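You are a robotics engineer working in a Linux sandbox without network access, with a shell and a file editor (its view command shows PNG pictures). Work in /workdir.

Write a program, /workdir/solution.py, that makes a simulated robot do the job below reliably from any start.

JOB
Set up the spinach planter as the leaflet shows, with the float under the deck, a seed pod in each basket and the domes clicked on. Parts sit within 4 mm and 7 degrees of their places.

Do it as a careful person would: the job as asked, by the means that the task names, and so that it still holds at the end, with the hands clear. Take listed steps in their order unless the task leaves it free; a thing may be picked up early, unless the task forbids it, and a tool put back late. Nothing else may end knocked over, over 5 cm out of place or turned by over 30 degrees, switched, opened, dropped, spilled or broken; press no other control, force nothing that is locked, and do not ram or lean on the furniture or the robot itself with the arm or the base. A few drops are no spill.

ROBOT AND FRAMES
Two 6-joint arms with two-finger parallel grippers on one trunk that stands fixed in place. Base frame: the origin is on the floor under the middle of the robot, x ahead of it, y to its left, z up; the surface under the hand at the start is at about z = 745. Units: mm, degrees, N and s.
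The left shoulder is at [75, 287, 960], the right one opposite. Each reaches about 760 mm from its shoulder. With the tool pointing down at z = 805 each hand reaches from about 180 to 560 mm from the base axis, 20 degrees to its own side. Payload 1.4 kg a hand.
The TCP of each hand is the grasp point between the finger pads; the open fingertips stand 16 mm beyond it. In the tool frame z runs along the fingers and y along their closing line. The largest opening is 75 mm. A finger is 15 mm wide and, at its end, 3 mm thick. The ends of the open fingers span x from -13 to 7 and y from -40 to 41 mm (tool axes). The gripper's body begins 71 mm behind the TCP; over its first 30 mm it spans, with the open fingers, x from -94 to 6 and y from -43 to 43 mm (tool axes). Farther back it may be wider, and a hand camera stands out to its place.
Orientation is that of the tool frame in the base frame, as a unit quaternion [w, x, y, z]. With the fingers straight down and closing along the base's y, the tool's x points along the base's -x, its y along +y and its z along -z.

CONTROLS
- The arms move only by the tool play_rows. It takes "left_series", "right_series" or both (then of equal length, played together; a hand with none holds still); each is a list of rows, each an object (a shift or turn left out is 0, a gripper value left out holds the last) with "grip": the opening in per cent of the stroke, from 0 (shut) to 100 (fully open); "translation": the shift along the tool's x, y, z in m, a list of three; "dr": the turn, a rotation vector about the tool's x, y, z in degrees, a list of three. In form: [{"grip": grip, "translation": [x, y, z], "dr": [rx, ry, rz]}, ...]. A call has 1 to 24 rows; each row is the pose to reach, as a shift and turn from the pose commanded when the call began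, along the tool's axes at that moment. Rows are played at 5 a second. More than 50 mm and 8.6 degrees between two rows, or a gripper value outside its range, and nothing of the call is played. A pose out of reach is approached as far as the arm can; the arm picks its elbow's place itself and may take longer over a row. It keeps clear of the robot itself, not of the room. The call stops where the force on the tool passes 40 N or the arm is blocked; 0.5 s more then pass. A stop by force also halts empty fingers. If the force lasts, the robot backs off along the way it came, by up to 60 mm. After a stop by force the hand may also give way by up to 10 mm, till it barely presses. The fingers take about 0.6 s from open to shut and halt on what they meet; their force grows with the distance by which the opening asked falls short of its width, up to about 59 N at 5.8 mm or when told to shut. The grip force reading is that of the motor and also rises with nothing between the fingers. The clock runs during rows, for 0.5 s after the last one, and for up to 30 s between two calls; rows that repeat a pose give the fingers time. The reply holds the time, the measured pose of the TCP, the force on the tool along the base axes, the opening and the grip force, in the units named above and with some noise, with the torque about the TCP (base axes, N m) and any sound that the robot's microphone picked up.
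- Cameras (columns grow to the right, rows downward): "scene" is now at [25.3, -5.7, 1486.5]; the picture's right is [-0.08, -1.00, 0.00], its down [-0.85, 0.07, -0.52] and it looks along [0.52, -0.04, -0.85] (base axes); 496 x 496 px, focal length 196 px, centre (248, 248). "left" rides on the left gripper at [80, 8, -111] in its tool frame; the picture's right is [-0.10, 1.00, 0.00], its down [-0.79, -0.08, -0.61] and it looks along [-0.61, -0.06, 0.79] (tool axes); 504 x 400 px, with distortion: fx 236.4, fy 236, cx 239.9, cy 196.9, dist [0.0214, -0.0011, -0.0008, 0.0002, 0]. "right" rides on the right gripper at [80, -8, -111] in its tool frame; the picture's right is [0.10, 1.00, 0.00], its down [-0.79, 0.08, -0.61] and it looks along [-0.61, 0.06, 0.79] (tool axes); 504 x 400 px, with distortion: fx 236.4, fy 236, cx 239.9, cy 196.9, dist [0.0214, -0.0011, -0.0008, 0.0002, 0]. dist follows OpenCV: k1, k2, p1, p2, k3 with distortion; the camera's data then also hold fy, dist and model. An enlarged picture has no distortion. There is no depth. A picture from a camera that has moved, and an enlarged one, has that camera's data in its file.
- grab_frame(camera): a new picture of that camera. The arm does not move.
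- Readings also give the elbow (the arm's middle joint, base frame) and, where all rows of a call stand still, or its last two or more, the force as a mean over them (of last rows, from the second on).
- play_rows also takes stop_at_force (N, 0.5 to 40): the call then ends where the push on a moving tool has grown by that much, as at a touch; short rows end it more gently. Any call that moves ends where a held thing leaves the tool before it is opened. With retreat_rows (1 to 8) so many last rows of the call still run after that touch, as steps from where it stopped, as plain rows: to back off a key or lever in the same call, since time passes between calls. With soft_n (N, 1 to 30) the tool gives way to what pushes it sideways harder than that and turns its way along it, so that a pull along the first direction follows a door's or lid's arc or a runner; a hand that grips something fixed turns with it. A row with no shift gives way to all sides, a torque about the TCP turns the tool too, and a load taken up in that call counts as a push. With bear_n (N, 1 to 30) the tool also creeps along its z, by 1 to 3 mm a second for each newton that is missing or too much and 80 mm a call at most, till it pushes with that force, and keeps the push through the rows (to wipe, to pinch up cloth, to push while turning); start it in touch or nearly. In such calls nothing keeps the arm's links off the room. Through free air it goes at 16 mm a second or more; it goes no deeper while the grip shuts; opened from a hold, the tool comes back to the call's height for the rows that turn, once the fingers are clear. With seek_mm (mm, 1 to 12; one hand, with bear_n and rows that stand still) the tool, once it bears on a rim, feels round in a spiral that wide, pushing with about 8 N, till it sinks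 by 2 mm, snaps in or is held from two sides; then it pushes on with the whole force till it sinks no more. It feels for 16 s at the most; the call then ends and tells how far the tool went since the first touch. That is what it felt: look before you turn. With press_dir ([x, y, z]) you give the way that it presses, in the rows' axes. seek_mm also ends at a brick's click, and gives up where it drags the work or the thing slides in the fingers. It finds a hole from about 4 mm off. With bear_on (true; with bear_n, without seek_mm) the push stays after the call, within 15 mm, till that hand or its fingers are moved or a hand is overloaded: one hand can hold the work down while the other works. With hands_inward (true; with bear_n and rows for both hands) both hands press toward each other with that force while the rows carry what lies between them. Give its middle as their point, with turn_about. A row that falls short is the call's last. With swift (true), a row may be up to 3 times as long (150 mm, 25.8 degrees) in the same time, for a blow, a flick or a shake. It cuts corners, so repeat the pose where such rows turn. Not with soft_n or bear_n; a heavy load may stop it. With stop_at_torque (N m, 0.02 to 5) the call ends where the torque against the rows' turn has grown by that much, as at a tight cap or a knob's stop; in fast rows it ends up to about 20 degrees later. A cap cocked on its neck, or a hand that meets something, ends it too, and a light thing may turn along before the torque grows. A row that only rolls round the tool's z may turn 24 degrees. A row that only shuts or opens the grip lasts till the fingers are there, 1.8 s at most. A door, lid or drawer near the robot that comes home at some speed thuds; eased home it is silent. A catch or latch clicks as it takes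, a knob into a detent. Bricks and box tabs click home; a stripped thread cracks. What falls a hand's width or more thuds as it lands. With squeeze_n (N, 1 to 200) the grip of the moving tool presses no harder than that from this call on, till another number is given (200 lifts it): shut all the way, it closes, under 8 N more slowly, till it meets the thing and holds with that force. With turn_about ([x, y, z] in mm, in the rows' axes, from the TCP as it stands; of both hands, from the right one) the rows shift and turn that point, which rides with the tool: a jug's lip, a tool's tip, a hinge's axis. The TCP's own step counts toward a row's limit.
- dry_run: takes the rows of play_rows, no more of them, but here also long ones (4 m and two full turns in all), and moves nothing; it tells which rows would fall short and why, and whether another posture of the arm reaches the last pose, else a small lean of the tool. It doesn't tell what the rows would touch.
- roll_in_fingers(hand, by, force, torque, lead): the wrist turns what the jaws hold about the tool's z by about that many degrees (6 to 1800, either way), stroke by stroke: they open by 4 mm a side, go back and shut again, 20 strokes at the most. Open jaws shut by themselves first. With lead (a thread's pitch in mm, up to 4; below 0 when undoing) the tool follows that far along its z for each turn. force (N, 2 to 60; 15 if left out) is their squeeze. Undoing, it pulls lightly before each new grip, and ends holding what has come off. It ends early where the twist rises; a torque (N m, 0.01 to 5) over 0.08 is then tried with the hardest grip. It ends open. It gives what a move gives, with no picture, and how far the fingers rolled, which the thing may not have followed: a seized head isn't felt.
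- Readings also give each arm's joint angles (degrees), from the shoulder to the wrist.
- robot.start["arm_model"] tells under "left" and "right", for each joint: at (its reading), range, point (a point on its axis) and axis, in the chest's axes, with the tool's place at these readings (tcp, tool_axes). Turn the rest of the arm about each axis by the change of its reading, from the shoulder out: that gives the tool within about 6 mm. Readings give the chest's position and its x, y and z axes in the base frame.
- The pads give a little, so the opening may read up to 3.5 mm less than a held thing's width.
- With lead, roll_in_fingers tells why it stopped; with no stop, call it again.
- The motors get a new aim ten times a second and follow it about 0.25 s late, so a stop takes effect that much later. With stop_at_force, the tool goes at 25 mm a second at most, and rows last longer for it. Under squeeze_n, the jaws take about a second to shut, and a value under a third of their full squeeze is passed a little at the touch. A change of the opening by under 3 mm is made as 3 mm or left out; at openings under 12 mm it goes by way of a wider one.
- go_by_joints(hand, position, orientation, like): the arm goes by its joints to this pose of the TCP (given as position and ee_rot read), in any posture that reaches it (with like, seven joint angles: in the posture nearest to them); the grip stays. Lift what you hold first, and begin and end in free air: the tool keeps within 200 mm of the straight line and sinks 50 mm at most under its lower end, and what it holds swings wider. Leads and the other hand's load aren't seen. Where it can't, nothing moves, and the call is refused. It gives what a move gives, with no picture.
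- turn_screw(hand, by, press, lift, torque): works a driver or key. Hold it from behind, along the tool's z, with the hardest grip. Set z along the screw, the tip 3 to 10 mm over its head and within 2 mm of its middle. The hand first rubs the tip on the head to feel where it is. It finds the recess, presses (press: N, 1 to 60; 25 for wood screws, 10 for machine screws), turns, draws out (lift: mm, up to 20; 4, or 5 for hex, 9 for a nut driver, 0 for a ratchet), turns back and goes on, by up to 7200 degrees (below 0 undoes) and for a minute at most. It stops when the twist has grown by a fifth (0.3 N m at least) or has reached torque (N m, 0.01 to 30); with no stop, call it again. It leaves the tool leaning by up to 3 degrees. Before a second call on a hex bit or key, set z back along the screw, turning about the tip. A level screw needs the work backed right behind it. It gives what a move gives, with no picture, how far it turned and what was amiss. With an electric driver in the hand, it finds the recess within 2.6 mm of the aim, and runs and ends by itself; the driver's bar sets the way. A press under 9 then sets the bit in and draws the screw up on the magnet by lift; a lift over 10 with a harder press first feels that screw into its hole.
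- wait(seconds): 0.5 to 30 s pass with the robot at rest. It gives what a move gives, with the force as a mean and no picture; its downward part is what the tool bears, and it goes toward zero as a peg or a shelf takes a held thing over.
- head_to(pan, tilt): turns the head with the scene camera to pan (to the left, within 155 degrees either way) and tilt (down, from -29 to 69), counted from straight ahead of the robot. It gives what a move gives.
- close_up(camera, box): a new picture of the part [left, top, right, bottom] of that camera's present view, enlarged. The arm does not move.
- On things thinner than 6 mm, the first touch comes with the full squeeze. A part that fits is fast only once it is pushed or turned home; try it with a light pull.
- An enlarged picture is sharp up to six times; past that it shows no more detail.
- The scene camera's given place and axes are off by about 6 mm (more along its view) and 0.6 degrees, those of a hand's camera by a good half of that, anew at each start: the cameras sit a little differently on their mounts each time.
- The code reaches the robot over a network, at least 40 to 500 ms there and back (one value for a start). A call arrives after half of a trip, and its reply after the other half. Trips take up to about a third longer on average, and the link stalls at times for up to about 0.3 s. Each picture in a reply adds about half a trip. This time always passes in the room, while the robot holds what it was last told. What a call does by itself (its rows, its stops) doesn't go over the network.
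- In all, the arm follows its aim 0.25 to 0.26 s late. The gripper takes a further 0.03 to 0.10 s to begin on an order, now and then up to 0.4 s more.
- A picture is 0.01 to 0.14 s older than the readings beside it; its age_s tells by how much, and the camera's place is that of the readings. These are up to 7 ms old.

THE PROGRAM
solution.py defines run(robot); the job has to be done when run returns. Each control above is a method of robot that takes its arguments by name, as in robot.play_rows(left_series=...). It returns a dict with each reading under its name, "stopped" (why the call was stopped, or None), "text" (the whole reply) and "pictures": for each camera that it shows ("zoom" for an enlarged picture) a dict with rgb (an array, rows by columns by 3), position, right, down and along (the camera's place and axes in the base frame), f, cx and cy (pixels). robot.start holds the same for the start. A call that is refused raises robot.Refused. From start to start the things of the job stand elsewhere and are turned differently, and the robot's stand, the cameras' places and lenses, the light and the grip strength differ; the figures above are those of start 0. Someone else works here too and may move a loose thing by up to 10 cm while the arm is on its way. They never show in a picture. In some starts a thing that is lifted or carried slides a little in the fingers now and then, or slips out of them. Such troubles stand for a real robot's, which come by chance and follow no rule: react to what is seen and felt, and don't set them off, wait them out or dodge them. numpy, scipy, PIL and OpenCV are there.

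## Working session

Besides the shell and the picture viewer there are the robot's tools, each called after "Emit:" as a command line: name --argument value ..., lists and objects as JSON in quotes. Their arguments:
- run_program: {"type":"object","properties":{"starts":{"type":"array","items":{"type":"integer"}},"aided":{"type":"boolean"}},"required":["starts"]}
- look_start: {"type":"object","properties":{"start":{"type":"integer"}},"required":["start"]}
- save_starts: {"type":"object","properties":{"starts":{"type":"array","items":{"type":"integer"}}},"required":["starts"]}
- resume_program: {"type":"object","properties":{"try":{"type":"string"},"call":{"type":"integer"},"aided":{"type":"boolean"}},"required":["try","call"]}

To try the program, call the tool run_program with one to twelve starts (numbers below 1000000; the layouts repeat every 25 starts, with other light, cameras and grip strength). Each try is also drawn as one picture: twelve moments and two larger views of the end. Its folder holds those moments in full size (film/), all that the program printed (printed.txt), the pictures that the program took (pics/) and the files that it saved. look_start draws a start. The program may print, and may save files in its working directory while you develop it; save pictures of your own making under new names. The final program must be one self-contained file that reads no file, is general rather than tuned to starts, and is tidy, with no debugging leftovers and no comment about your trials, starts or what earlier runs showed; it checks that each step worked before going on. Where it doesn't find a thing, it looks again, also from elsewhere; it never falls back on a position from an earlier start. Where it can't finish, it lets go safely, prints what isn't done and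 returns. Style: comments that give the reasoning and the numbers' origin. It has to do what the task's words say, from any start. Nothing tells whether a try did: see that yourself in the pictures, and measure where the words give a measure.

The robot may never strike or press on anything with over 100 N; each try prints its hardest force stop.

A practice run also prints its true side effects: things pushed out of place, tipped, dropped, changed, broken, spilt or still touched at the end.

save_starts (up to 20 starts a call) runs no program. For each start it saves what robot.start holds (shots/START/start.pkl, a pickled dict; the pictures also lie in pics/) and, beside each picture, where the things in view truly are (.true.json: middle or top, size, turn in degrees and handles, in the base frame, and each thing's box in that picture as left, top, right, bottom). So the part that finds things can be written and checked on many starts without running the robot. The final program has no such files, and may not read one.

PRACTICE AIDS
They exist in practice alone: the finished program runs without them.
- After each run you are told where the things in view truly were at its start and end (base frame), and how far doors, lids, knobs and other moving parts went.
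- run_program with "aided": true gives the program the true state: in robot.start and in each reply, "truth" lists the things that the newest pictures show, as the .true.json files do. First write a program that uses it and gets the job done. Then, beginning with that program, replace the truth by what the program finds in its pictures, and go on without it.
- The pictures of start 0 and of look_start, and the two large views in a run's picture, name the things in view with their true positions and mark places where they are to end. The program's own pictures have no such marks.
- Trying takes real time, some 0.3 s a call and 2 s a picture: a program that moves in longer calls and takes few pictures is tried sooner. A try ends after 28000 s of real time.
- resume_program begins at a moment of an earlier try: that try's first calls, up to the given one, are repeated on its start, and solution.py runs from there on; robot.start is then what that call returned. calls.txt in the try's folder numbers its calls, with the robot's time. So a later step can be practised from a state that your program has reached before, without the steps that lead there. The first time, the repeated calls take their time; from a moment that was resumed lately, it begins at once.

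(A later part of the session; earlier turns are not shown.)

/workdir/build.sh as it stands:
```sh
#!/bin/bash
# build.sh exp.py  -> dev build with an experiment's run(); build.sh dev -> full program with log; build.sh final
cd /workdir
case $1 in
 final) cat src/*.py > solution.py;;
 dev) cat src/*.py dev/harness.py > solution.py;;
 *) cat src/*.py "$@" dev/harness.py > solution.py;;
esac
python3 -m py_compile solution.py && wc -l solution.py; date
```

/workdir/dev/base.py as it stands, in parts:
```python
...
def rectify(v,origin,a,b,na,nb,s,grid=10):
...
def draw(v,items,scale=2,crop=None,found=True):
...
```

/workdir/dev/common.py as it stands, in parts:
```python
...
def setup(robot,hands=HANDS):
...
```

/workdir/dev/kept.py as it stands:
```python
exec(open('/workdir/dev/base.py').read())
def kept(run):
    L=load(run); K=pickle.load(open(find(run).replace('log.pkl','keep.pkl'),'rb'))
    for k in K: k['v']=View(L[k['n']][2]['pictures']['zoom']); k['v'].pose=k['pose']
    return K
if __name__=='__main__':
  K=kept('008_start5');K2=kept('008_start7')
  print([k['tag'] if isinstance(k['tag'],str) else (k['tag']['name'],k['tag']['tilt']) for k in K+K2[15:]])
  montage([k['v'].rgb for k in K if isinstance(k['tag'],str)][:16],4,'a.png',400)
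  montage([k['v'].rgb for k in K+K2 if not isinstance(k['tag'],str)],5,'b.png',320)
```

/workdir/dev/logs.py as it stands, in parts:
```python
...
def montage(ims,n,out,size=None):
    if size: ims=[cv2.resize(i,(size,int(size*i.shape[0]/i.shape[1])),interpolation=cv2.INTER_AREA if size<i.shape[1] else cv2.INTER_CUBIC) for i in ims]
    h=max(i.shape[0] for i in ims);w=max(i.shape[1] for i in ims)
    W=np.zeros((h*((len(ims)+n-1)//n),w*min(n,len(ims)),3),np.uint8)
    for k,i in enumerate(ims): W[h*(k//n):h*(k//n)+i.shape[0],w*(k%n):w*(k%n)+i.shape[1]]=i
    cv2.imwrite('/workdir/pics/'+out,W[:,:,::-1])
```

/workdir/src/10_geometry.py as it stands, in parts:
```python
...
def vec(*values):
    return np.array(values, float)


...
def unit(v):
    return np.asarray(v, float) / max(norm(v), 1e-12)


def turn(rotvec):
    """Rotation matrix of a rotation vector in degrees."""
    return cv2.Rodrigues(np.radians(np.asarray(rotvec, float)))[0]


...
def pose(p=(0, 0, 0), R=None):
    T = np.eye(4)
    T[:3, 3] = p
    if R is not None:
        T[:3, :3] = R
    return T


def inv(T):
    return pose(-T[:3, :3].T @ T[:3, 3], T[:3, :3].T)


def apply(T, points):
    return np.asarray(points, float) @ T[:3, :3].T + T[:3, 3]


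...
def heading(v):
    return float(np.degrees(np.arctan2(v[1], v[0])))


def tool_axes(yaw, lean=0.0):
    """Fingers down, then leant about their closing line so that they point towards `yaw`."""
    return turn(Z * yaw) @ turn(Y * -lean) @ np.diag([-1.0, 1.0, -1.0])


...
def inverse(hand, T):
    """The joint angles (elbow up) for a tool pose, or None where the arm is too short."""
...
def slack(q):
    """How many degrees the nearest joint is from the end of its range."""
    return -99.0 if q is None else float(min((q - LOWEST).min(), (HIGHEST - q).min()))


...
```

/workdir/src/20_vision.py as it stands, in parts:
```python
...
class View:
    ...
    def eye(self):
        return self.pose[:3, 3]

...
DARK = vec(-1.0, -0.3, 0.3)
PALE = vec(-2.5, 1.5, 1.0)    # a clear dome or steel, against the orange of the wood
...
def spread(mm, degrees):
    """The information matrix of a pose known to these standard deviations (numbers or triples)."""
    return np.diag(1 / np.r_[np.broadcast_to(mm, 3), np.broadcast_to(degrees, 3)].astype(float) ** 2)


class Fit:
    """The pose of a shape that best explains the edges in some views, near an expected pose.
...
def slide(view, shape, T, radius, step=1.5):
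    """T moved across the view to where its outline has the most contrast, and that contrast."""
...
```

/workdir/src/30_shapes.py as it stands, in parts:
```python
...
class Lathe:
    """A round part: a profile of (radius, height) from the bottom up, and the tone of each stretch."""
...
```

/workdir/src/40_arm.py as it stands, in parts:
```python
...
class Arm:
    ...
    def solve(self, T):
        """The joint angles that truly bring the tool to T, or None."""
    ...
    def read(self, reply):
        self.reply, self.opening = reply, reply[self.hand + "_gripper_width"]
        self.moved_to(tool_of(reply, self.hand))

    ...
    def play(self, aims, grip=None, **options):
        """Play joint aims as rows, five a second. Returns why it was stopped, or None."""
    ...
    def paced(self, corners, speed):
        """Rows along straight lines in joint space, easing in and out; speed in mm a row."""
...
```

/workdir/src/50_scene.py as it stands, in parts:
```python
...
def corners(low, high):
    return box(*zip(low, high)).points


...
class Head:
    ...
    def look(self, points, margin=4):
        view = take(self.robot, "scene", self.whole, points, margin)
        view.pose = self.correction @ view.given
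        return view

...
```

View /workdir/pics/a.png

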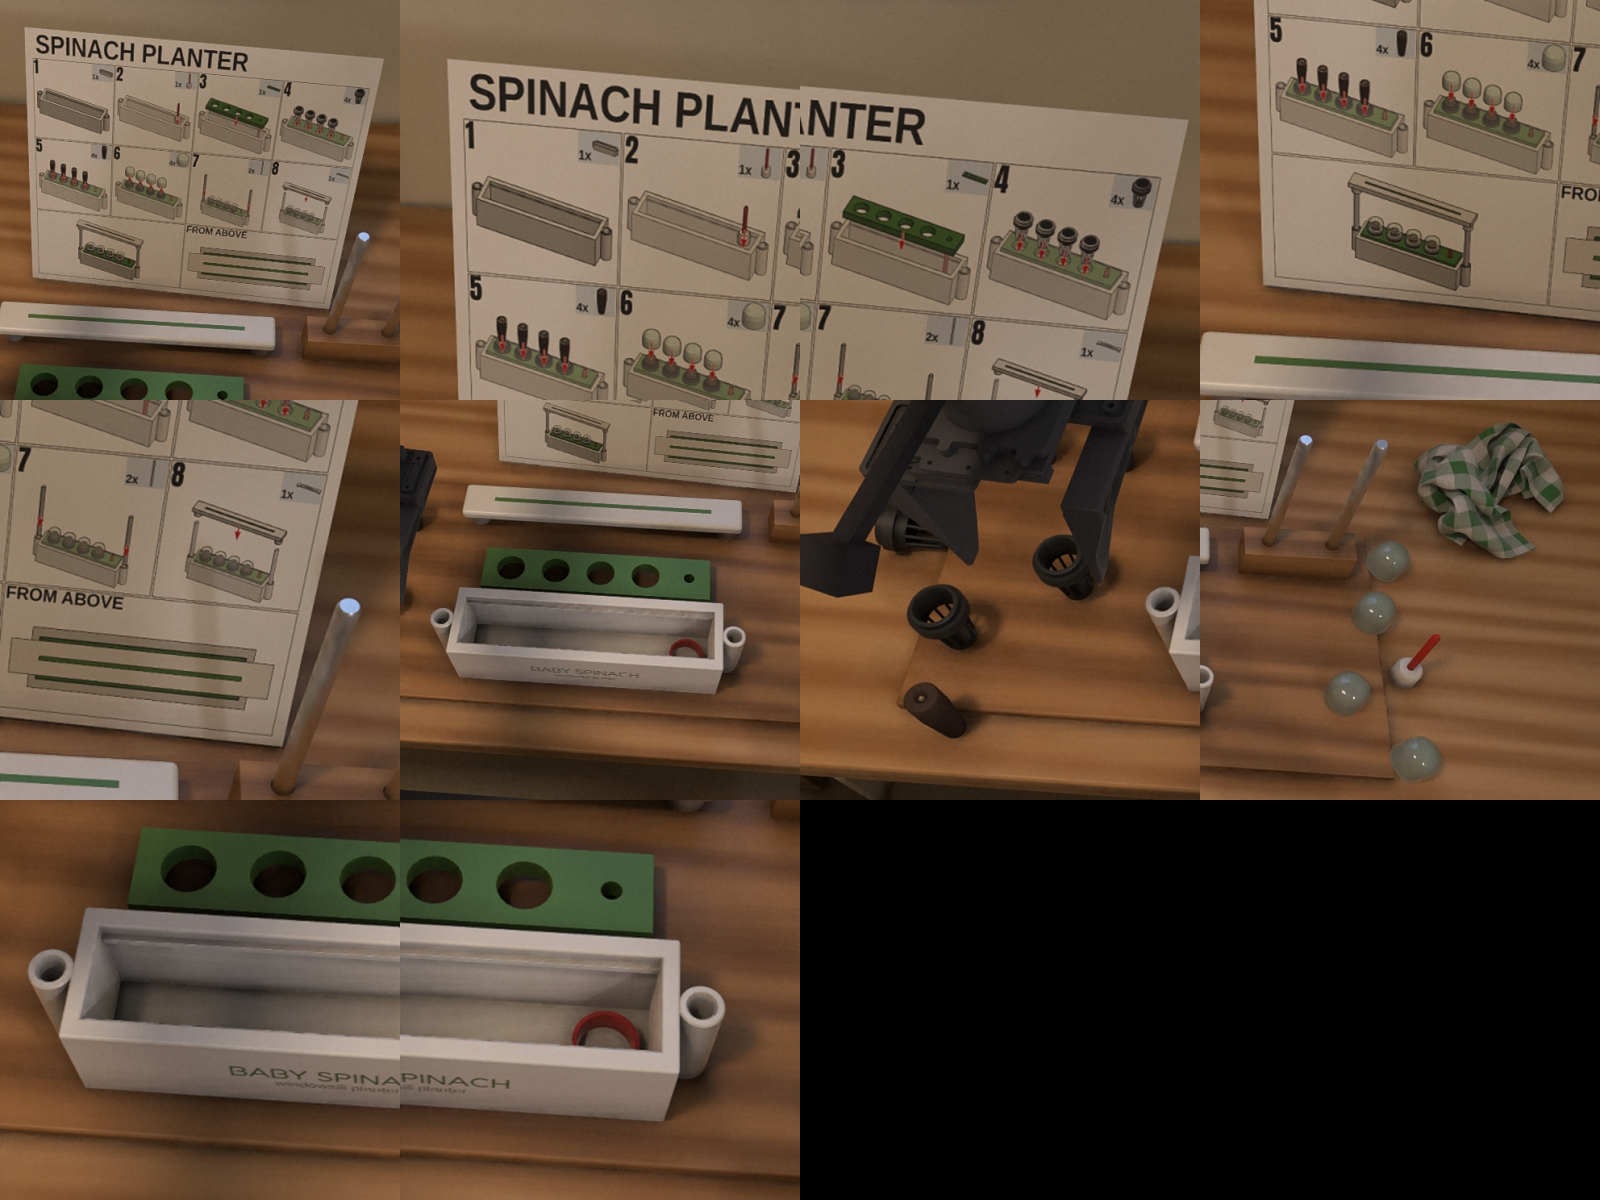

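```bash
cd /workdir && cat > dev/exp_survey.py <<'EOF'
def run(robot):
    first = robot.start["left_position"]
    arms,head,tank,deck=setup(robot,("left",))
    keep=[]
    def note(v,tag,**k): keep.append(dict(tag=tag,n=robot.n,pose=v.pose,truth=robot.truth,tank=tank,deck=deck,**k))
    for y0,y1 in ((180,740),(-280,280),(-740,-180)):
        note(head.look(corners((180,y0,745),(720,y1,800))),'wide')
    for y0,y1 in ((100,330),(300,530),(-420,-190),(-630,-400)):
        for x0,x1 in ((220,440),(430,680)):
            note(head.look(corners((x0,y0,745),(x1,y1,800))),'near')
    L=arms['left']
    L.play(L.paced([L.aim,inverse('left',pose(vec(330,150,1060),tool_axes(-30,25)))],45))
    p=vec(300,-20,1150); s=unit(p-head.whole.eye)
    z=unit(vec(0.3,-1,0)); z=unit(z-s*(z@s))
    for roll,op in ((0,75),(90,75),(180,75),(-90,75),(0,10),(180,10)):
        R=turn(z*roll)@np.column_stack([-s,np.cross(z,-s),z])
        q=L.solve(pose(p,R))
        if slack(q)<0: print('no',roll,q); continue
        L.play(L.paced([L.aim,q],45)+[q]*3,grip=op)
        note(head.look(apply(L.tool,corners((-100,-70,-240),(100,70,16)))),'hand',tool=L.tool,opening=L.opening,angles=L.angles)
        note(head.look(apply(L.tool,corners((-60,-50,-80),(20,50,16)))),'tips',tool=L.tool,opening=L.opening,angles=L.angles)
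    _pk.dump(keep,open('keep.pkl','wb'))
    print('done')
EOF
./build.sh dev/common.py dev/exp_survey.py
```

```text
853 solution.py
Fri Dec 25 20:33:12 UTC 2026
```

Emit:
run_program --starts '[27,53,79,106,134,161]' --aided true

```text
start 27: the program ran to its end; ended at 68 s after 45 calls; force stops 0; side effects: none; picture: runs/009_start27/film.png
truly, at the start (base frame, mm): water float middle [457.0, -468.0, 804.0], turned -14.0 degrees; planter deck middle [416.0, -130.0, 775.0], turned -90.0 degrees; net basket middle [247.0, 93.0, 784.0], turned -89.0 degrees; spinach seed pod middle [430.0, 139.0, 788.0], turned 127.0 degrees; net basket middle [294.0, 227.0, 784.0], turned -113.0 degrees; spinach seed pod middle [282.0, 287.0, 776.0], turned 10.0 degrees; net basket middle [227.0, 196.0, 772.0], turned -169.0 degrees; spinach seed pod middle [602.0, 148.0, 757.0], turned -117.0 degrees; net basket middle [307.0, 139.0, 784.0], turned 174.0 degrees; spinach seed pod middle [489.0, 232.0, 788.0], turned 51.0 degrees; lamp post middle [516.0, -378.0, 857.0], turned -90.0 degrees; lamp post middle [516.0, -452.0, 857.0], turned -90.0 degrees; grow light bar middle [505.0, -74.0, 776.0], turned -90.0 degrees; grow dome middle [291.0, -375.0, 774.0], turned -90.0 degrees; grow dome middle [391.0, -465.0, 774.0], turned 25.0 degrees; grow dome middle [506.0, -536.0, 762.0], turned 77.0 degrees
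truly, at the end (base frame, mm): water float middle [457.0, -468.0, 804.0], turned -14.0 degrees; planter deck middle [416.0, -130.0, 775.0], turned -90.0 degrees; net basket middle [247.0, 93.0, 784.0], turned -89.0 degrees; spinach seed pod middle [430.0, 139.0, 788.0], turned 127.0 degrees; net basket middle [294.0, 227.0, 784.0], turned -113.0 degrees; spinach seed pod middle [282.0, 287.0, 776.0], turned 10.0 degrees; net basket middle [227.0, 196.0, 772.0], turned -169.0 degrees; spinach seed pod middle [602.0, 148.0, 757.0], turned -117.0 degrees; net basket middle [307.0, 139.0, 784.0], turned 174.0 degrees; spinach seed pod middle [489.0, 232.0, 788.0], turned 51.0 degrees; lamp post middle [516.0, -378.0, 857.0], turned -90.0 degrees; lamp post middle [516.0, -452.0, 857.0], turned -90.0 degrees; grow light bar middle [505.0, -74.0, 776.0], turned -90.0 degrees; grow dome middle [291.0, -375.0, 774.0], turned -90.0 degrees; grow dome middle [279.0, -581.0, 762.0], turned 14.0 degrees; grow dome middle [391.0, -465.0, 774.0], turned 25.0 degrees
done

start 53: the program ran to its end; ended at 66 s after 46 calls; force stops 0; side effects: none; picture: runs/009_start53/film.png
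truly, at the start (base frame, mm): water float middle [413.0, -335.0, 792.0], turned 29.0 degrees; planter deck middle [516.0, 70.0, 775.0], turned -90.0 degrees; net basket middle [432.0, 389.0, 784.0], turned 165.0 degrees; spinach seed pod middle [331.0, 359.0, 776.0], turned -87.0 degrees; net basket middle [558.0, 479.0, 772.0], turned -66.0 degrees; net basket middle [645.0, 301.0, 784.0], turned -177.0 degrees; spinach seed pod middle [374.0, 367.0, 788.0], turned 67.0 degrees; net basket middle [374.0, 468.0, 772.0], turned -124.0 degrees; spinach seed pod middle [571.0, 300.0, 788.0], turned -170.0 degrees; lamp post middle [616.0, -178.0, 857.0], turned -90.0 degrees; lamp post middle [616.0, -252.0, 857.0], turned -90.0 degrees; grow light bar middle [611.0, 70.0, 776.0], turned -90.0 degrees; grow dome middle [543.0, -203.0, 774.0], turned 116.0 degrees; grow dome middle [427.0, -260.0, 774.0], turned -36.0 degrees; grow dome middle [471.0, -175.0, 774.0], turned -90.0 degrees; grow dome middle [579.0, -381.0, 762.0], turned 13.0 degrees
truly, at the end (base frame, mm): water float middle [413.0, -335.0, 792.0], turned 29.0 degrees; planter deck middle [516.0, 70.0, 775.0], turned -90.0 degrees; net basket middle [432.0, 389.0, 784.0], turned 165.0 degrees; spinach seed pod middle [544.0, 362.0, 788.0], turned -52.0 degrees; net basket middle [645.0, 301.0, 784.0], turned -177.0 degrees; spinach seed pod middle [571.0, 300.0, 788.0], turned -170.0 degrees; lamp post middle [616.0, -178.0, 857.0], turned -90.0 degrees; lamp post middle [616.0, -252.0, 857.0], turned -90.0 degrees; grow light bar middle [611.0, 70.0, 776.0], turned -90.0 degrees; grow dome middle [543.0, -203.0, 774.0], turned 116.0 degrees; grow dome middle [427.0, -260.0, 774.0], turned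 -36.0 degrees; grow dome middle [471.0, -175.0, 774.0], turned -90.0 degrees; grow dome middle [579.0, -381.0, 762.0], turned 13.0 degrees; planter tank middle [416.0, 70.0, 792.0], turned -90.0 degrees
done

start 79: the program ran to its end; ended at 66 s after 45 calls; force stops 0; side effects: none; picture: runs/009_start79/film.png
truly, at the start (base frame, mm): water float middle [259.0, -390.0, 804.0], turned -28.0 degrees; planter deck middle [416.0, -130.0, 775.0], turned -90.0 degrees; net basket middle [375.0, 123.0, 784.0], turned 139.0 degrees; spinach seed pod middle [231.0, 230.0, 776.0], turned 19.0 degrees; net basket middle [323.0, 220.0, 784.0], turned 120.0 degrees; spinach seed pod middle [549.0, 277.0, 776.0], turned 8.0 degrees; net basket middle [539.0, 124.0, 784.0], turned 97.0 degrees; spinach seed pod middle [450.0, 108.0, 788.0], turned 24.0 degrees; net basket middle [401.0, 279.0, 763.0], turned 6.0 degrees; spinach seed pod middle [259.0, 161.0, 788.0], turned -18.0 degrees; lamp post middle [516.0, -378.0, 857.0], turned -90.0 degrees; lamp post middle [516.0, -452.0, 857.0], turned -90.0 degrees; grow light bar middle [511.0, -130.0, 776.0], turned -90.0 degrees; grow dome middle [416.0, -532.0, 768.0], turned 157.0 degrees; grow dome middle [247.0, -502.0, 770.0], turned 140.0 degrees; grow dome middle [393.0, -384.0, 774.0], turned -89.0 degrees
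truly, at the end (base frame, mm): water float middle [259.0, -390.0, 804.0], turned -28.0 degrees; planter deck middle [416.0, -130.0, 775.0], turned -90.0 degrees; net basket middle [375.0, 123.0, 784.0], turned 139.0 degrees; spinach seed pod middle [231.0, 230.0, 776.0], turned 19.0 degrees; net basket middle [323.0, 220.0, 784.0], turned 120.0 degrees; spinach seed pod middle [549.0, 277.0, 776.0], turned 8.0 degrees; net basket middle [539.0, 124.0, 784.0], turned 97.0 degrees; spinach seed pod middle [450.0, 108.0, 788.0], turned 24.0 degrees; net basket middle [401.0, 279.0, 763.0], turned 6.0 degrees; spinach seed pod middle [259.0, 161.0, 788.0], turned -18.0 degrees; lamp post middle [516.0, -378.0, 857.0], turned -90.0 degrees; lamp post middle [516.0, -452.0, 857.0], turned -90.0 degrees; grow light bar middle [511.0, -130.0, 776.0], turned -90.0 degrees; grow dome middle [416.0, -532.0, 768.0], turned 157.0 degrees; grow dome middle [247.0, -502.0, 770.0], turned 140.0 degrees; grow dome middle [393.0, -384.0, 774.0], turned -89.0 degrees
done

start 106: the program ran to its end; ended at 74 s after 46 calls; force stops 0; side effects: none; picture: runs/009_start106/film.png
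truly, at the start (base frame, mm): water float middle [357.0, -180.0, 804.0], turned -68.0 degrees; planter deck middle [466.0, 70.0, 775.0], turned -90.0 degrees; net basket middle [288.0, 473.0, 772.0], turned -35.0 degrees; spinach seed pod middle [496.0, 352.0, 788.0], turned -27.0 degrees; net basket middle [273.0, 389.0, 772.0], turned -48.0 degrees; spinach seed pod middle [531.0, 490.0, 776.0], turned 12.0 degrees; net basket middle [647.0, 367.0, 762.0], turned 78.0 degrees; net basket middle [373.0, 302.0, 784.0], turned 96.0 degrees; spinach seed pod middle [494.0, 413.0, 788.0], turned 176.0 degrees; lamp post middle [566.0, -178.0, 857.0], turned -90.0 degrees; lamp post middle [566.0, -252.0, 857.0], turned -90.0 degrees; grow light bar middle [561.0, 70.0, 776.0], turned -90.0 degrees; grow dome middle [295.0, -323.0, 768.0], turned -108.0 degrees; grow dome middle [431.0, -250.0, 774.0], turned 128.0 degrees; grow dome middle [537.0, -331.0, 768.0], turned 67.0 degrees; grow dome middle [415.0, -351.0, 762.0], turned 42.0 degrees
truly, at the end (base frame, mm): water float middle [357.0, -180.0, 804.0], turned -68.0 degrees; planter deck middle [466.0, 70.0, 775.0], turned -90.0 degrees; spinach seed pod middle [496.0, 352.0, 788.0], turned -27.0 degrees; net basket middle [273.0, 389.0, 772.0], turned -48.0 degrees; spinach seed pod middle [531.0, 490.0, 776.0], turned 12.0 degrees; net basket middle [647.0, 367.0, 762.0], turned 78.0 degrees; spinach seed pod middle [546.0, 404.0, 788.0], turned 58.0 degrees; spinach seed pod middle [494.0, 413.0, 788.0], turned 176.0 degrees; lamp post middle [566.0, -178.0, 857.0], turned -90.0 degrees; lamp post middle [566.0, -252.0, 857.0], turned -90.0 degrees; grow light bar middle [561.0, 70.0, 776.0], turned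 -90.0 degrees; grow dome middle [295.0, -323.0, 768.0], turned -108.0 degrees; grow dome middle [431.0, -250.0, 774.0], turned 128.0 degrees; grow dome middle [537.0, -331.0, 768.0], turned 67.0 degrees; grow dome middle [415.0, -351.0, 762.0], turned 42.0 degrees; planter tank middle [366.0, 70.0, 792.0], turned -90.0 degrees
done

start 134: the program ran to its end; ended at 82 s after 45 calls; force stops 0; side effects: none; picture: runs/009_start134/film.png
truly, at the start (base frame, mm): water float middle [464.0, -547.0, 756.0], turned -110.0 degrees; planter deck middle [516.0, -80.0, 775.0], turned -90.0 degrees; net basket middle [367.0, 172.0, 784.0], turned 117.0 degrees; spinach seed pod middle [399.0, 321.0, 776.0], turned -34.0 degrees; net basket middle [530.0, 258.0, 784.0], turned -39.0 degrees; spinach seed pod middle [469.0, 233.0, 788.0], turned -34.0 degrees; net basket middle [467.0, 165.0, 784.0], turned -56.0 degrees; spinach seed pod middle [618.0, 222.0, 788.0], turned -95.0 degrees; net basket middle [526.0, 335.0, 772.0], turned 33.0 degrees; spinach seed pod middle [640.0, 287.0, 788.0], turned -165.0 degrees; lamp post middle [616.0, -328.0, 857.0], turned -90.0 degrees; lamp post middle [616.0, -402.0, 857.0], turned -90.0 degrees; grow light bar middle [611.0, -80.0, 776.0], turned -90.0 degrees; grow dome middle [541.0, -368.0, 774.0], turned -163.0 degrees; grow dome middle [364.0, -363.0, 774.0], turned 113.0 degrees; grow dome middle [459.0, -357.0, 774.0], turned -2.0 degrees
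truly, at the end (base frame, mm): water float middle [464.0, -547.0, 756.0], turned -110.0 degrees; planter deck middle [516.0, -80.0, 775.0], turned -90.0 degrees; net basket middle [367.0, 172.0, 784.0], turned 117.0 degrees; net basket middle [530.0, 258.0, 784.0], turned -39.0 degrees; spinach seed pod middle [469.0, 233.0, 788.0], turned -34.0 degrees; net basket middle [467.0, 165.0, 784.0], turned -56.0 degrees; spinach seed pod middle [618.0, 222.0, 788.0], turned -95.0 degrees; net basket middle [526.0, 335.0, 772.0], turned 33.0 degrees; spinach seed pod middle [640.0, 287.0, 788.0], turned -165.0 degrees; lamp post middle [616.0, -328.0, 857.0], turned -90.0 degrees; lamp post middle [616.0, -402.0, 857.0], turned -90.0 degrees; grow light bar middle [611.0, -80.0, 776.0], turned -90.0 degrees; grow dome middle [541.0, -368.0, 774.0], turned -163.0 degrees; grow dome middle [364.0, -363.0, 774.0], turned 113.0 degrees; grow dome middle [459.0, -357.0, 774.0], turned -2.0 degrees; grow dome middle [373.0, -479.0, 768.0], turned 96.0 degrees
done

start 161: the program ran to its end; ended at 75 s after 48 calls; force stops 0; side effects: none; picture: runs/009_start161/film.png
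truly, at the start (base frame, mm): water float middle [280.0, -606.0, 756.0], turned 174.0 degrees; planter deck middle [416.0, -130.0, 775.0], turned -90.0 degrees; net basket middle [329.0, 181.0, 784.0], turned -47.0 degrees; spinach seed pod middle [409.0, 261.0, 776.0], turned 34.0 degrees; net basket middle [543.0, 280.0, 772.0], turned 50.0 degrees; spinach seed pod middle [223.0, 142.0, 776.0], turned 53.0 degrees; net basket middle [406.0, 187.0, 784.0], turned -163.0 degrees; spinach seed pod middle [340.0, 270.0, 776.0], turned -116.0 degrees; net basket middle [284.0, 285.0, 763.0], turned 6.0 degrees; spinach seed pod middle [396.0, 92.0, 788.0], turned 20.0 degrees; lamp post middle [516.0, -378.0, 857.0], turned -90.0 degrees; lamp post middle [516.0, -452.0, 857.0], turned -90.0 degrees; grow light bar middle [511.0, -130.0, 776.0], turned -90.0 degrees; grow dome middle [453.0, -411.0, 774.0], turned 2.0 degrees; grow dome middle [301.0, -401.0, 774.0], turned -7.0 degrees; grow dome middle [362.0, -487.0, 774.0], turned 110.0 degrees
truly, at the end (base frame, mm): water float middle [280.0, -606.0, 756.0], turned 174.0 degrees; planter deck middle [416.0, -130.0, 775.0], turned -90.0 degrees; net basket middle [329.0, 181.0, 784.0], turned -47.0 degrees; spinach seed pod middle [409.0, 261.0, 776.0], turned 34.0 degrees; spinach seed pod middle [223.0, 142.0, 776.0], turned 53.0 degrees; net basket middle [406.0, 187.0, 784.0], turned -163.0 degrees; net basket middle [284.0, 285.0, 763.0], turned 6.0 degrees; spinach seed pod middle [396.0, 92.0, 788.0], turned 20.0 degrees; lamp post middle [516.0, -378.0, 857.0], turned -90.0 degrees; lamp post middle [516.0, -452.0, 857.0], turned -90.0 degrees; grow light bar middle [511.0, -130.0, 776.0],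 turned -90.0 degrees; grow dome middle [453.0, -411.0, 774.0], turned 2.0 degrees; grow dome middle [301.0, -401.0, 774.0], turned -7.0 degrees; grow dome middle [362.0, -487.0, 774.0], turned 110.0 degrees; grow dome middle [542.0, -537.0, 762.0], turned 18.0 degrees; planter tank middle [316.0, -130.0, 792.0], turned -90.0 degrees
done
```

```bash
cd /workdir && cat > dev/t.py <<'EOF'
exec(open('/workdir/dev/kept.py').read().split("if __name__")[0])
ims=[]
for s in (27,53,79,106,134,161):
    K=kept(f'009_start{s}')
    ims+=[k['v'].rgb for k in K if k['tag']=='wide']
    print(s,[ (k['tag'],k['v'].f[0].round()) for k in K if k['tag']!='near'], K[0]['tank'][:3,3], heading(K[0]['tank'][:3,0]))
montage(ims[:9],3,'a.png'); montage(ims[9:],3,'b.png')
EOF
python3 dev/t.py
```

```text
27 [('wide', np.float64(585.0)), ('wide', np.float64(572.0)), ('wide', np.float64(582.0)), ('hand', np.float64(594.0)), ('tips', np.float64(1487.0)), ('hand', np.float64(580.0)), ('tips', np.float64(1403.0)), ('hand', np.float64(577.0)), ('tips', np.float64(1403.0))] [ 314.06 -136.86  757.  ] -0.39613659639394977
53 [('wide', np.float64(507.0)), ('wide', np.float64(563.0)), ('wide', np.float64(513.0)), ('hand', np.float64(599.0)), ('tips', np.float64(1112.0)), ('hand', np.float64(588.0)), ('tips', np.float64(1112.0)), ('hand', np.float64(584.0)), ('tips', np.float64(1112.0))] [421.71  61.81 757.  ] -0.3309512401400935
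79 [('wide', np.float64(514.0)), ('wide', np.float64(561.0)), ('wide', np.float64(505.0)), ('hand', np.float64(583.0)), ('tips', np.float64(1271.0)), ('hand', np.float64(567.0)), ('tips', np.float64(1271.0)), ('hand', np.float64(567.0)), ('tips', np.float64(1271.0))] [ 323.12 -135.06  757.  ] -0.06379489377724618
106 [('wide', np.float64(533.0)), ('wide', np.float64(578.0)), ('wide', np.float64(530.0)), ('hand', np.float64(616.0)), ('tips', np.float64(1380.0)), ('hand', np.float64(600.0)), ('tips', np.float64(1380.0)), ('hand', np.float64(600.0)), ('tips', np.float64(1396.0))] [373.6   76.09 757.  ] -0.07808067431339427
134 [('wide', np.float64(513.0)), ('wide', np.float64(560.0)), ('wide', np.float64(508.0)), ('hand', np.float64(582.0)), ('tips', np.float64(1248.0)), ('hand', np.float64(566.0)), ('tips', np.float64(1248.0)), ('hand', np.float64(566.0)), ('tips', np.float64(1248.0))] [410.2  -74.76 757.  ] 0.22850346465471733
161 [('wide', np.float64(551.0)), ('wide', np.float64(570.0)), ('wide', np.float64(548.0)), ('hand', np.float64(605.0)), ('tips', np.float64(1414.0)), ('hand', np.float64(587.0)), ('tips', np.float64(1414.0)), ('hand', np.float64(602.0)), ('tips', np.float64(1414.0)), ('hand', np.float64(596.0)), ('tips', np.float64(1414.0))] [ 322.1  -126.99  757.  ] 0.30282194125863493
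```

View /workdir/pics/a.png

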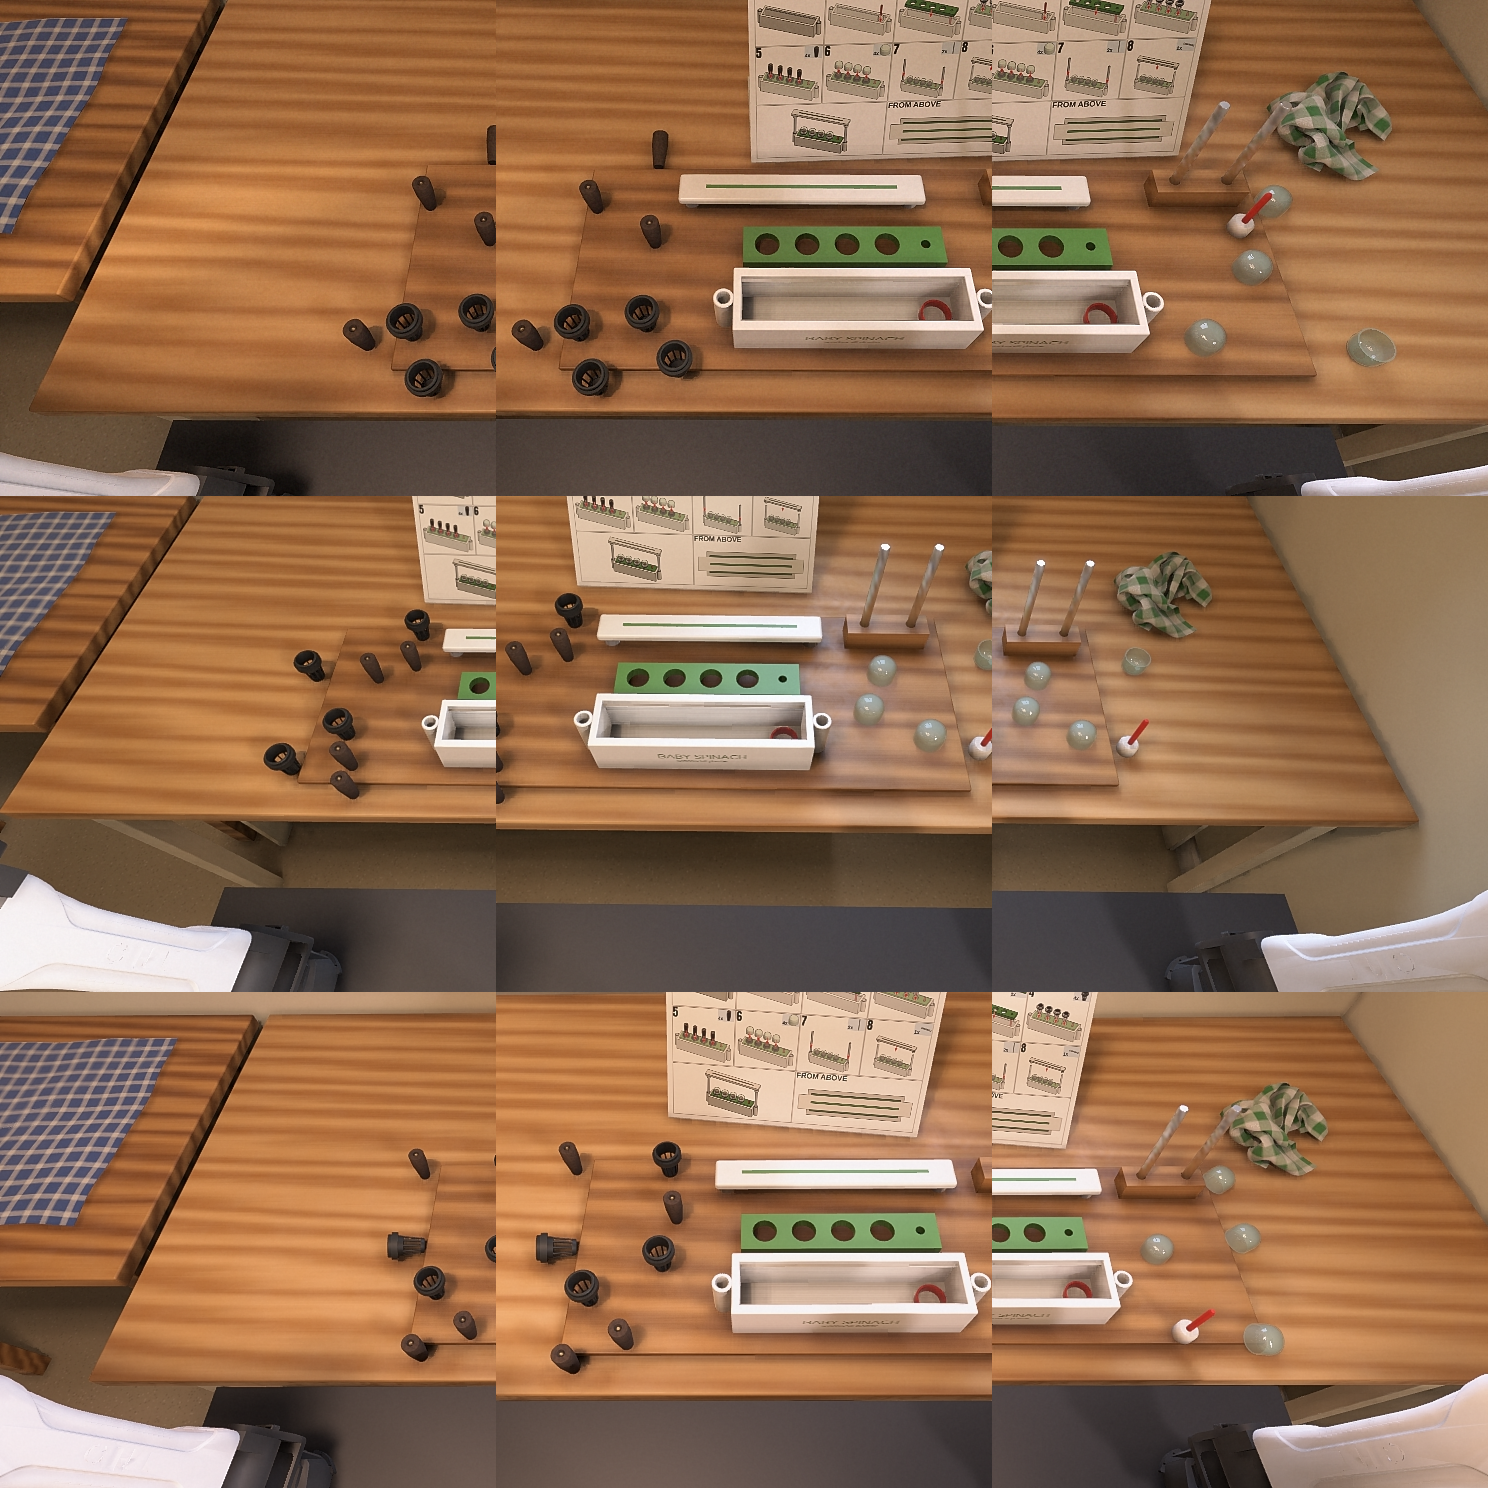

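View /workdir/pics/b.png

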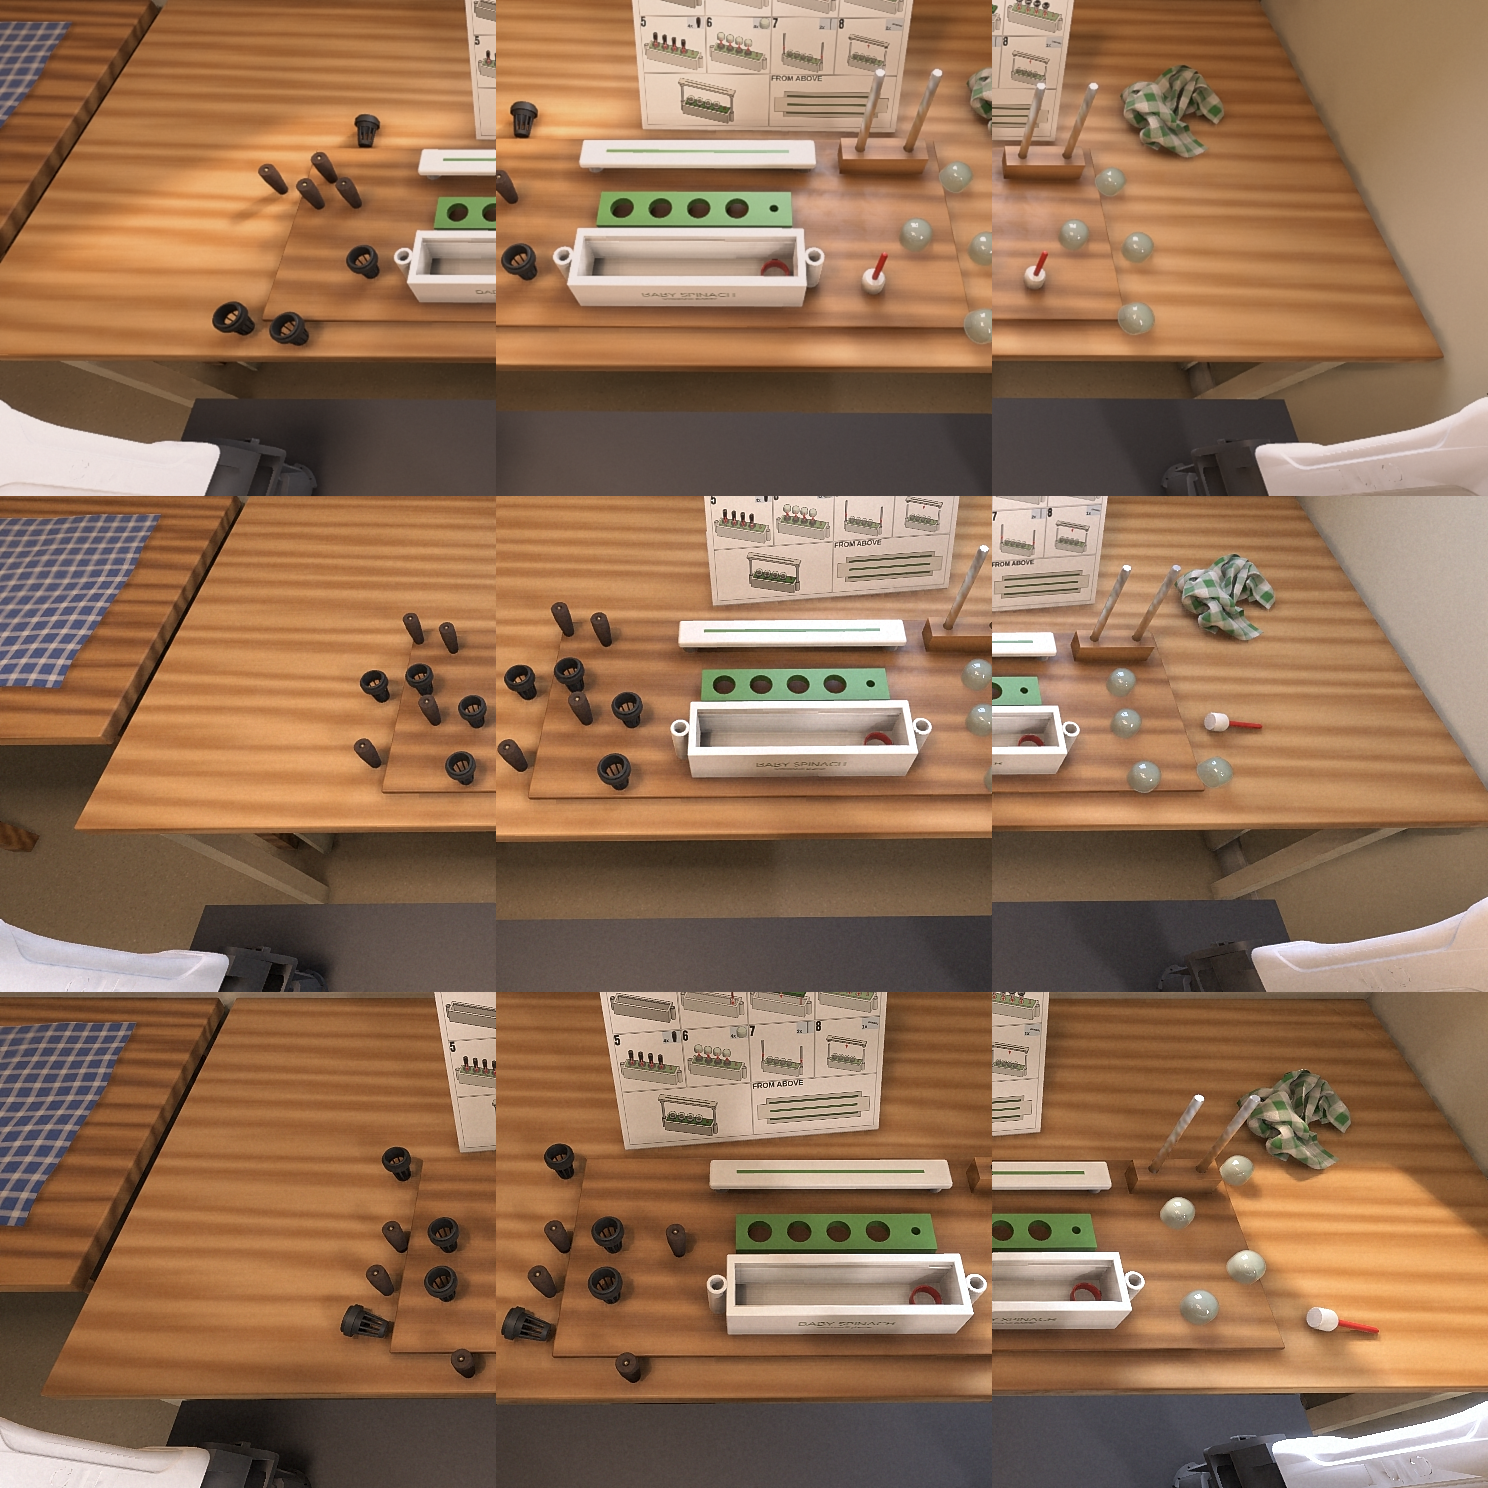

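```bash
cd /workdir && cat > dev/t.py <<'EOF'
exec(open('/workdir/dev/kept.py').read().split("if __name__")[0])
K=kept('009_start161')
ims=[]
for k in K:
    if k['tag']=='hand':
        T=k['tool']; e=apply(inv(T),k['v'].eye); print(e.round(),k['opening'])
        v=k['v']; v.rgb=(255*(v.rgb/255.)**0.55).astype(np.uint8)
        if abs(e[0])>abs(e[1]): ims.append(rectify(v,apply(T,(-10,0,-100)),T[:3,1],T[:3,2],240,260,2.0))
        else: ims.append(rectify(v,apply(T,(0,0,-100)),T[:3,0],T[:3,2],240,260,2.0))
for k in K:
    if k['tag']=='tips':
        T=k['tool']; e=apply(inv(T),k['v'].eye)
        v=k['v']; v.rgb=(255*(v.rgb/255.)**0.55).astype(np.uint8)
        if abs(e[0])>abs(e[1]): ims.append(rectify(v,apply(T,(0,0,-30)),T[:3,1],T[:3,2],120,130,4.0))
        else: ims.append(rectify(v,apply(T,(-20,np.sign(e[1])*k['opening']/2,-30)),T[:3,0],T[:3,2],120,130,4.0))
montage(ims,4,'a.png')
EOF
python3 dev/t.py
```

```text
[   6. -446.   -8.] 75.0
[-440.   -3.    1.] 75.0
[ -6. 438.   3.] 75.0
[-447.    5.   -4.] 10.0
```

View /workdir/pics/a.png

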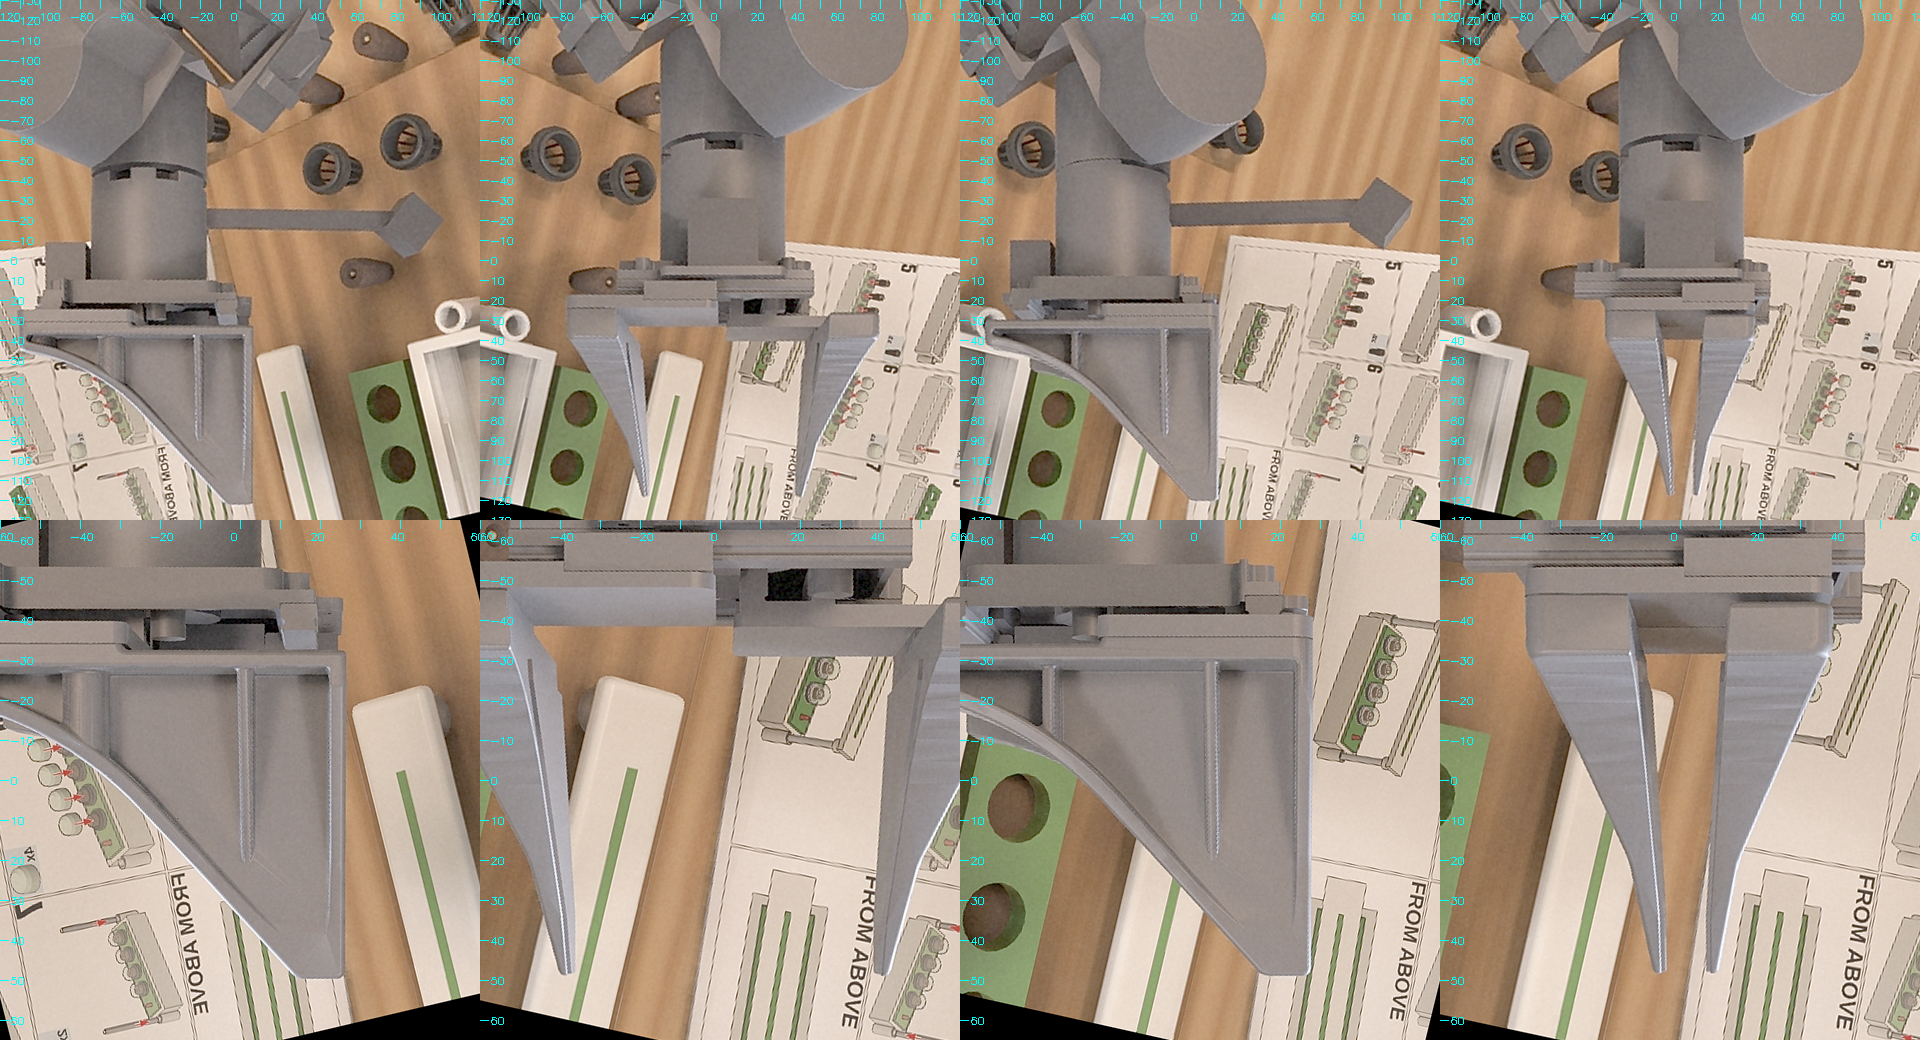

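```bash
cd /workdir && cat > dev/t.py <<'EOF'
exec(open('/workdir/dev/kept.py').read().split("if __name__")[0])
K=[k for k in kept('008_start5')+kept('008_start7') if not isinstance(k['tag'],str)]
BASKET = Lathe("basket", [(11.8, 0), (16.5, 38.9), (22, 39), (22, 46), (18.5, 46.1), (18.5, 53.5), (17, 55)], DARK)
DOME = Lathe("dome", [(22, 0), (22, 17), (20.3, 23.5), (15.5, 29.5), (7, 33.5)], PALE)
ims=[]
for k in K:
    t=k['tag']; v=k['v']
    sh={'net basket':BASKET,'grow dome':DOME}.get(t['name'])
    if sh is None: continue
    R=np.eye(3) if t['tilt']<90 else turn(X*180)
    c=np.array(t['centre']); T=pose(c-R[:,2]*sh.height/2,R)
    T,_=slide(v,sh,T,50,2)
    f=Fit([v],sh,T,spread((10,10,10),.3),reaches=(10,8,6,4,3))
    T=f.pose; print(t['name'],t['tilt'],apply(T,(0,0,sh.height/2))-c,round(f.support,2),f.count)
    e=v.eye-T[:3,3]; side=unit(np.cross(Z,e))
    v.rgb=(255*(v.rgb/255.)**0.6).astype(np.uint8)
    ims.append(draw(v,[(sh,T)],2,480))
montage(ims,4,'a.png')
EOF
python3 dev/t.py
```

```text
net basket 0 [ 6.19 11.38 -5.02] 0.32 22
net basket 0 [ 2.95 13.86  2.52] 0.65 62
net basket 180 [ 2.5  13.69  1.31] 0.68 67
grow dome 0 [ 2.43 11.98  0.61] 0.58 45
grow dome 0 [ 4.12 11.98 -0.41] 0.54 44
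net basket 0 [-8.54 11.71  5.15] 0.77 54
net basket 0 [-8.08 12.09  2.45] 0.62 61
grow dome 0 [ 6.66 10.74  6.03] 0.6 46
grow dome 0 [11.5  12.23 -0.23] 0.5 42
grow dome 180 [12.72  6.65 -2.86] 0.14 12
grow dome 180 [4.38 9.38 6.25] 0.48 41
```

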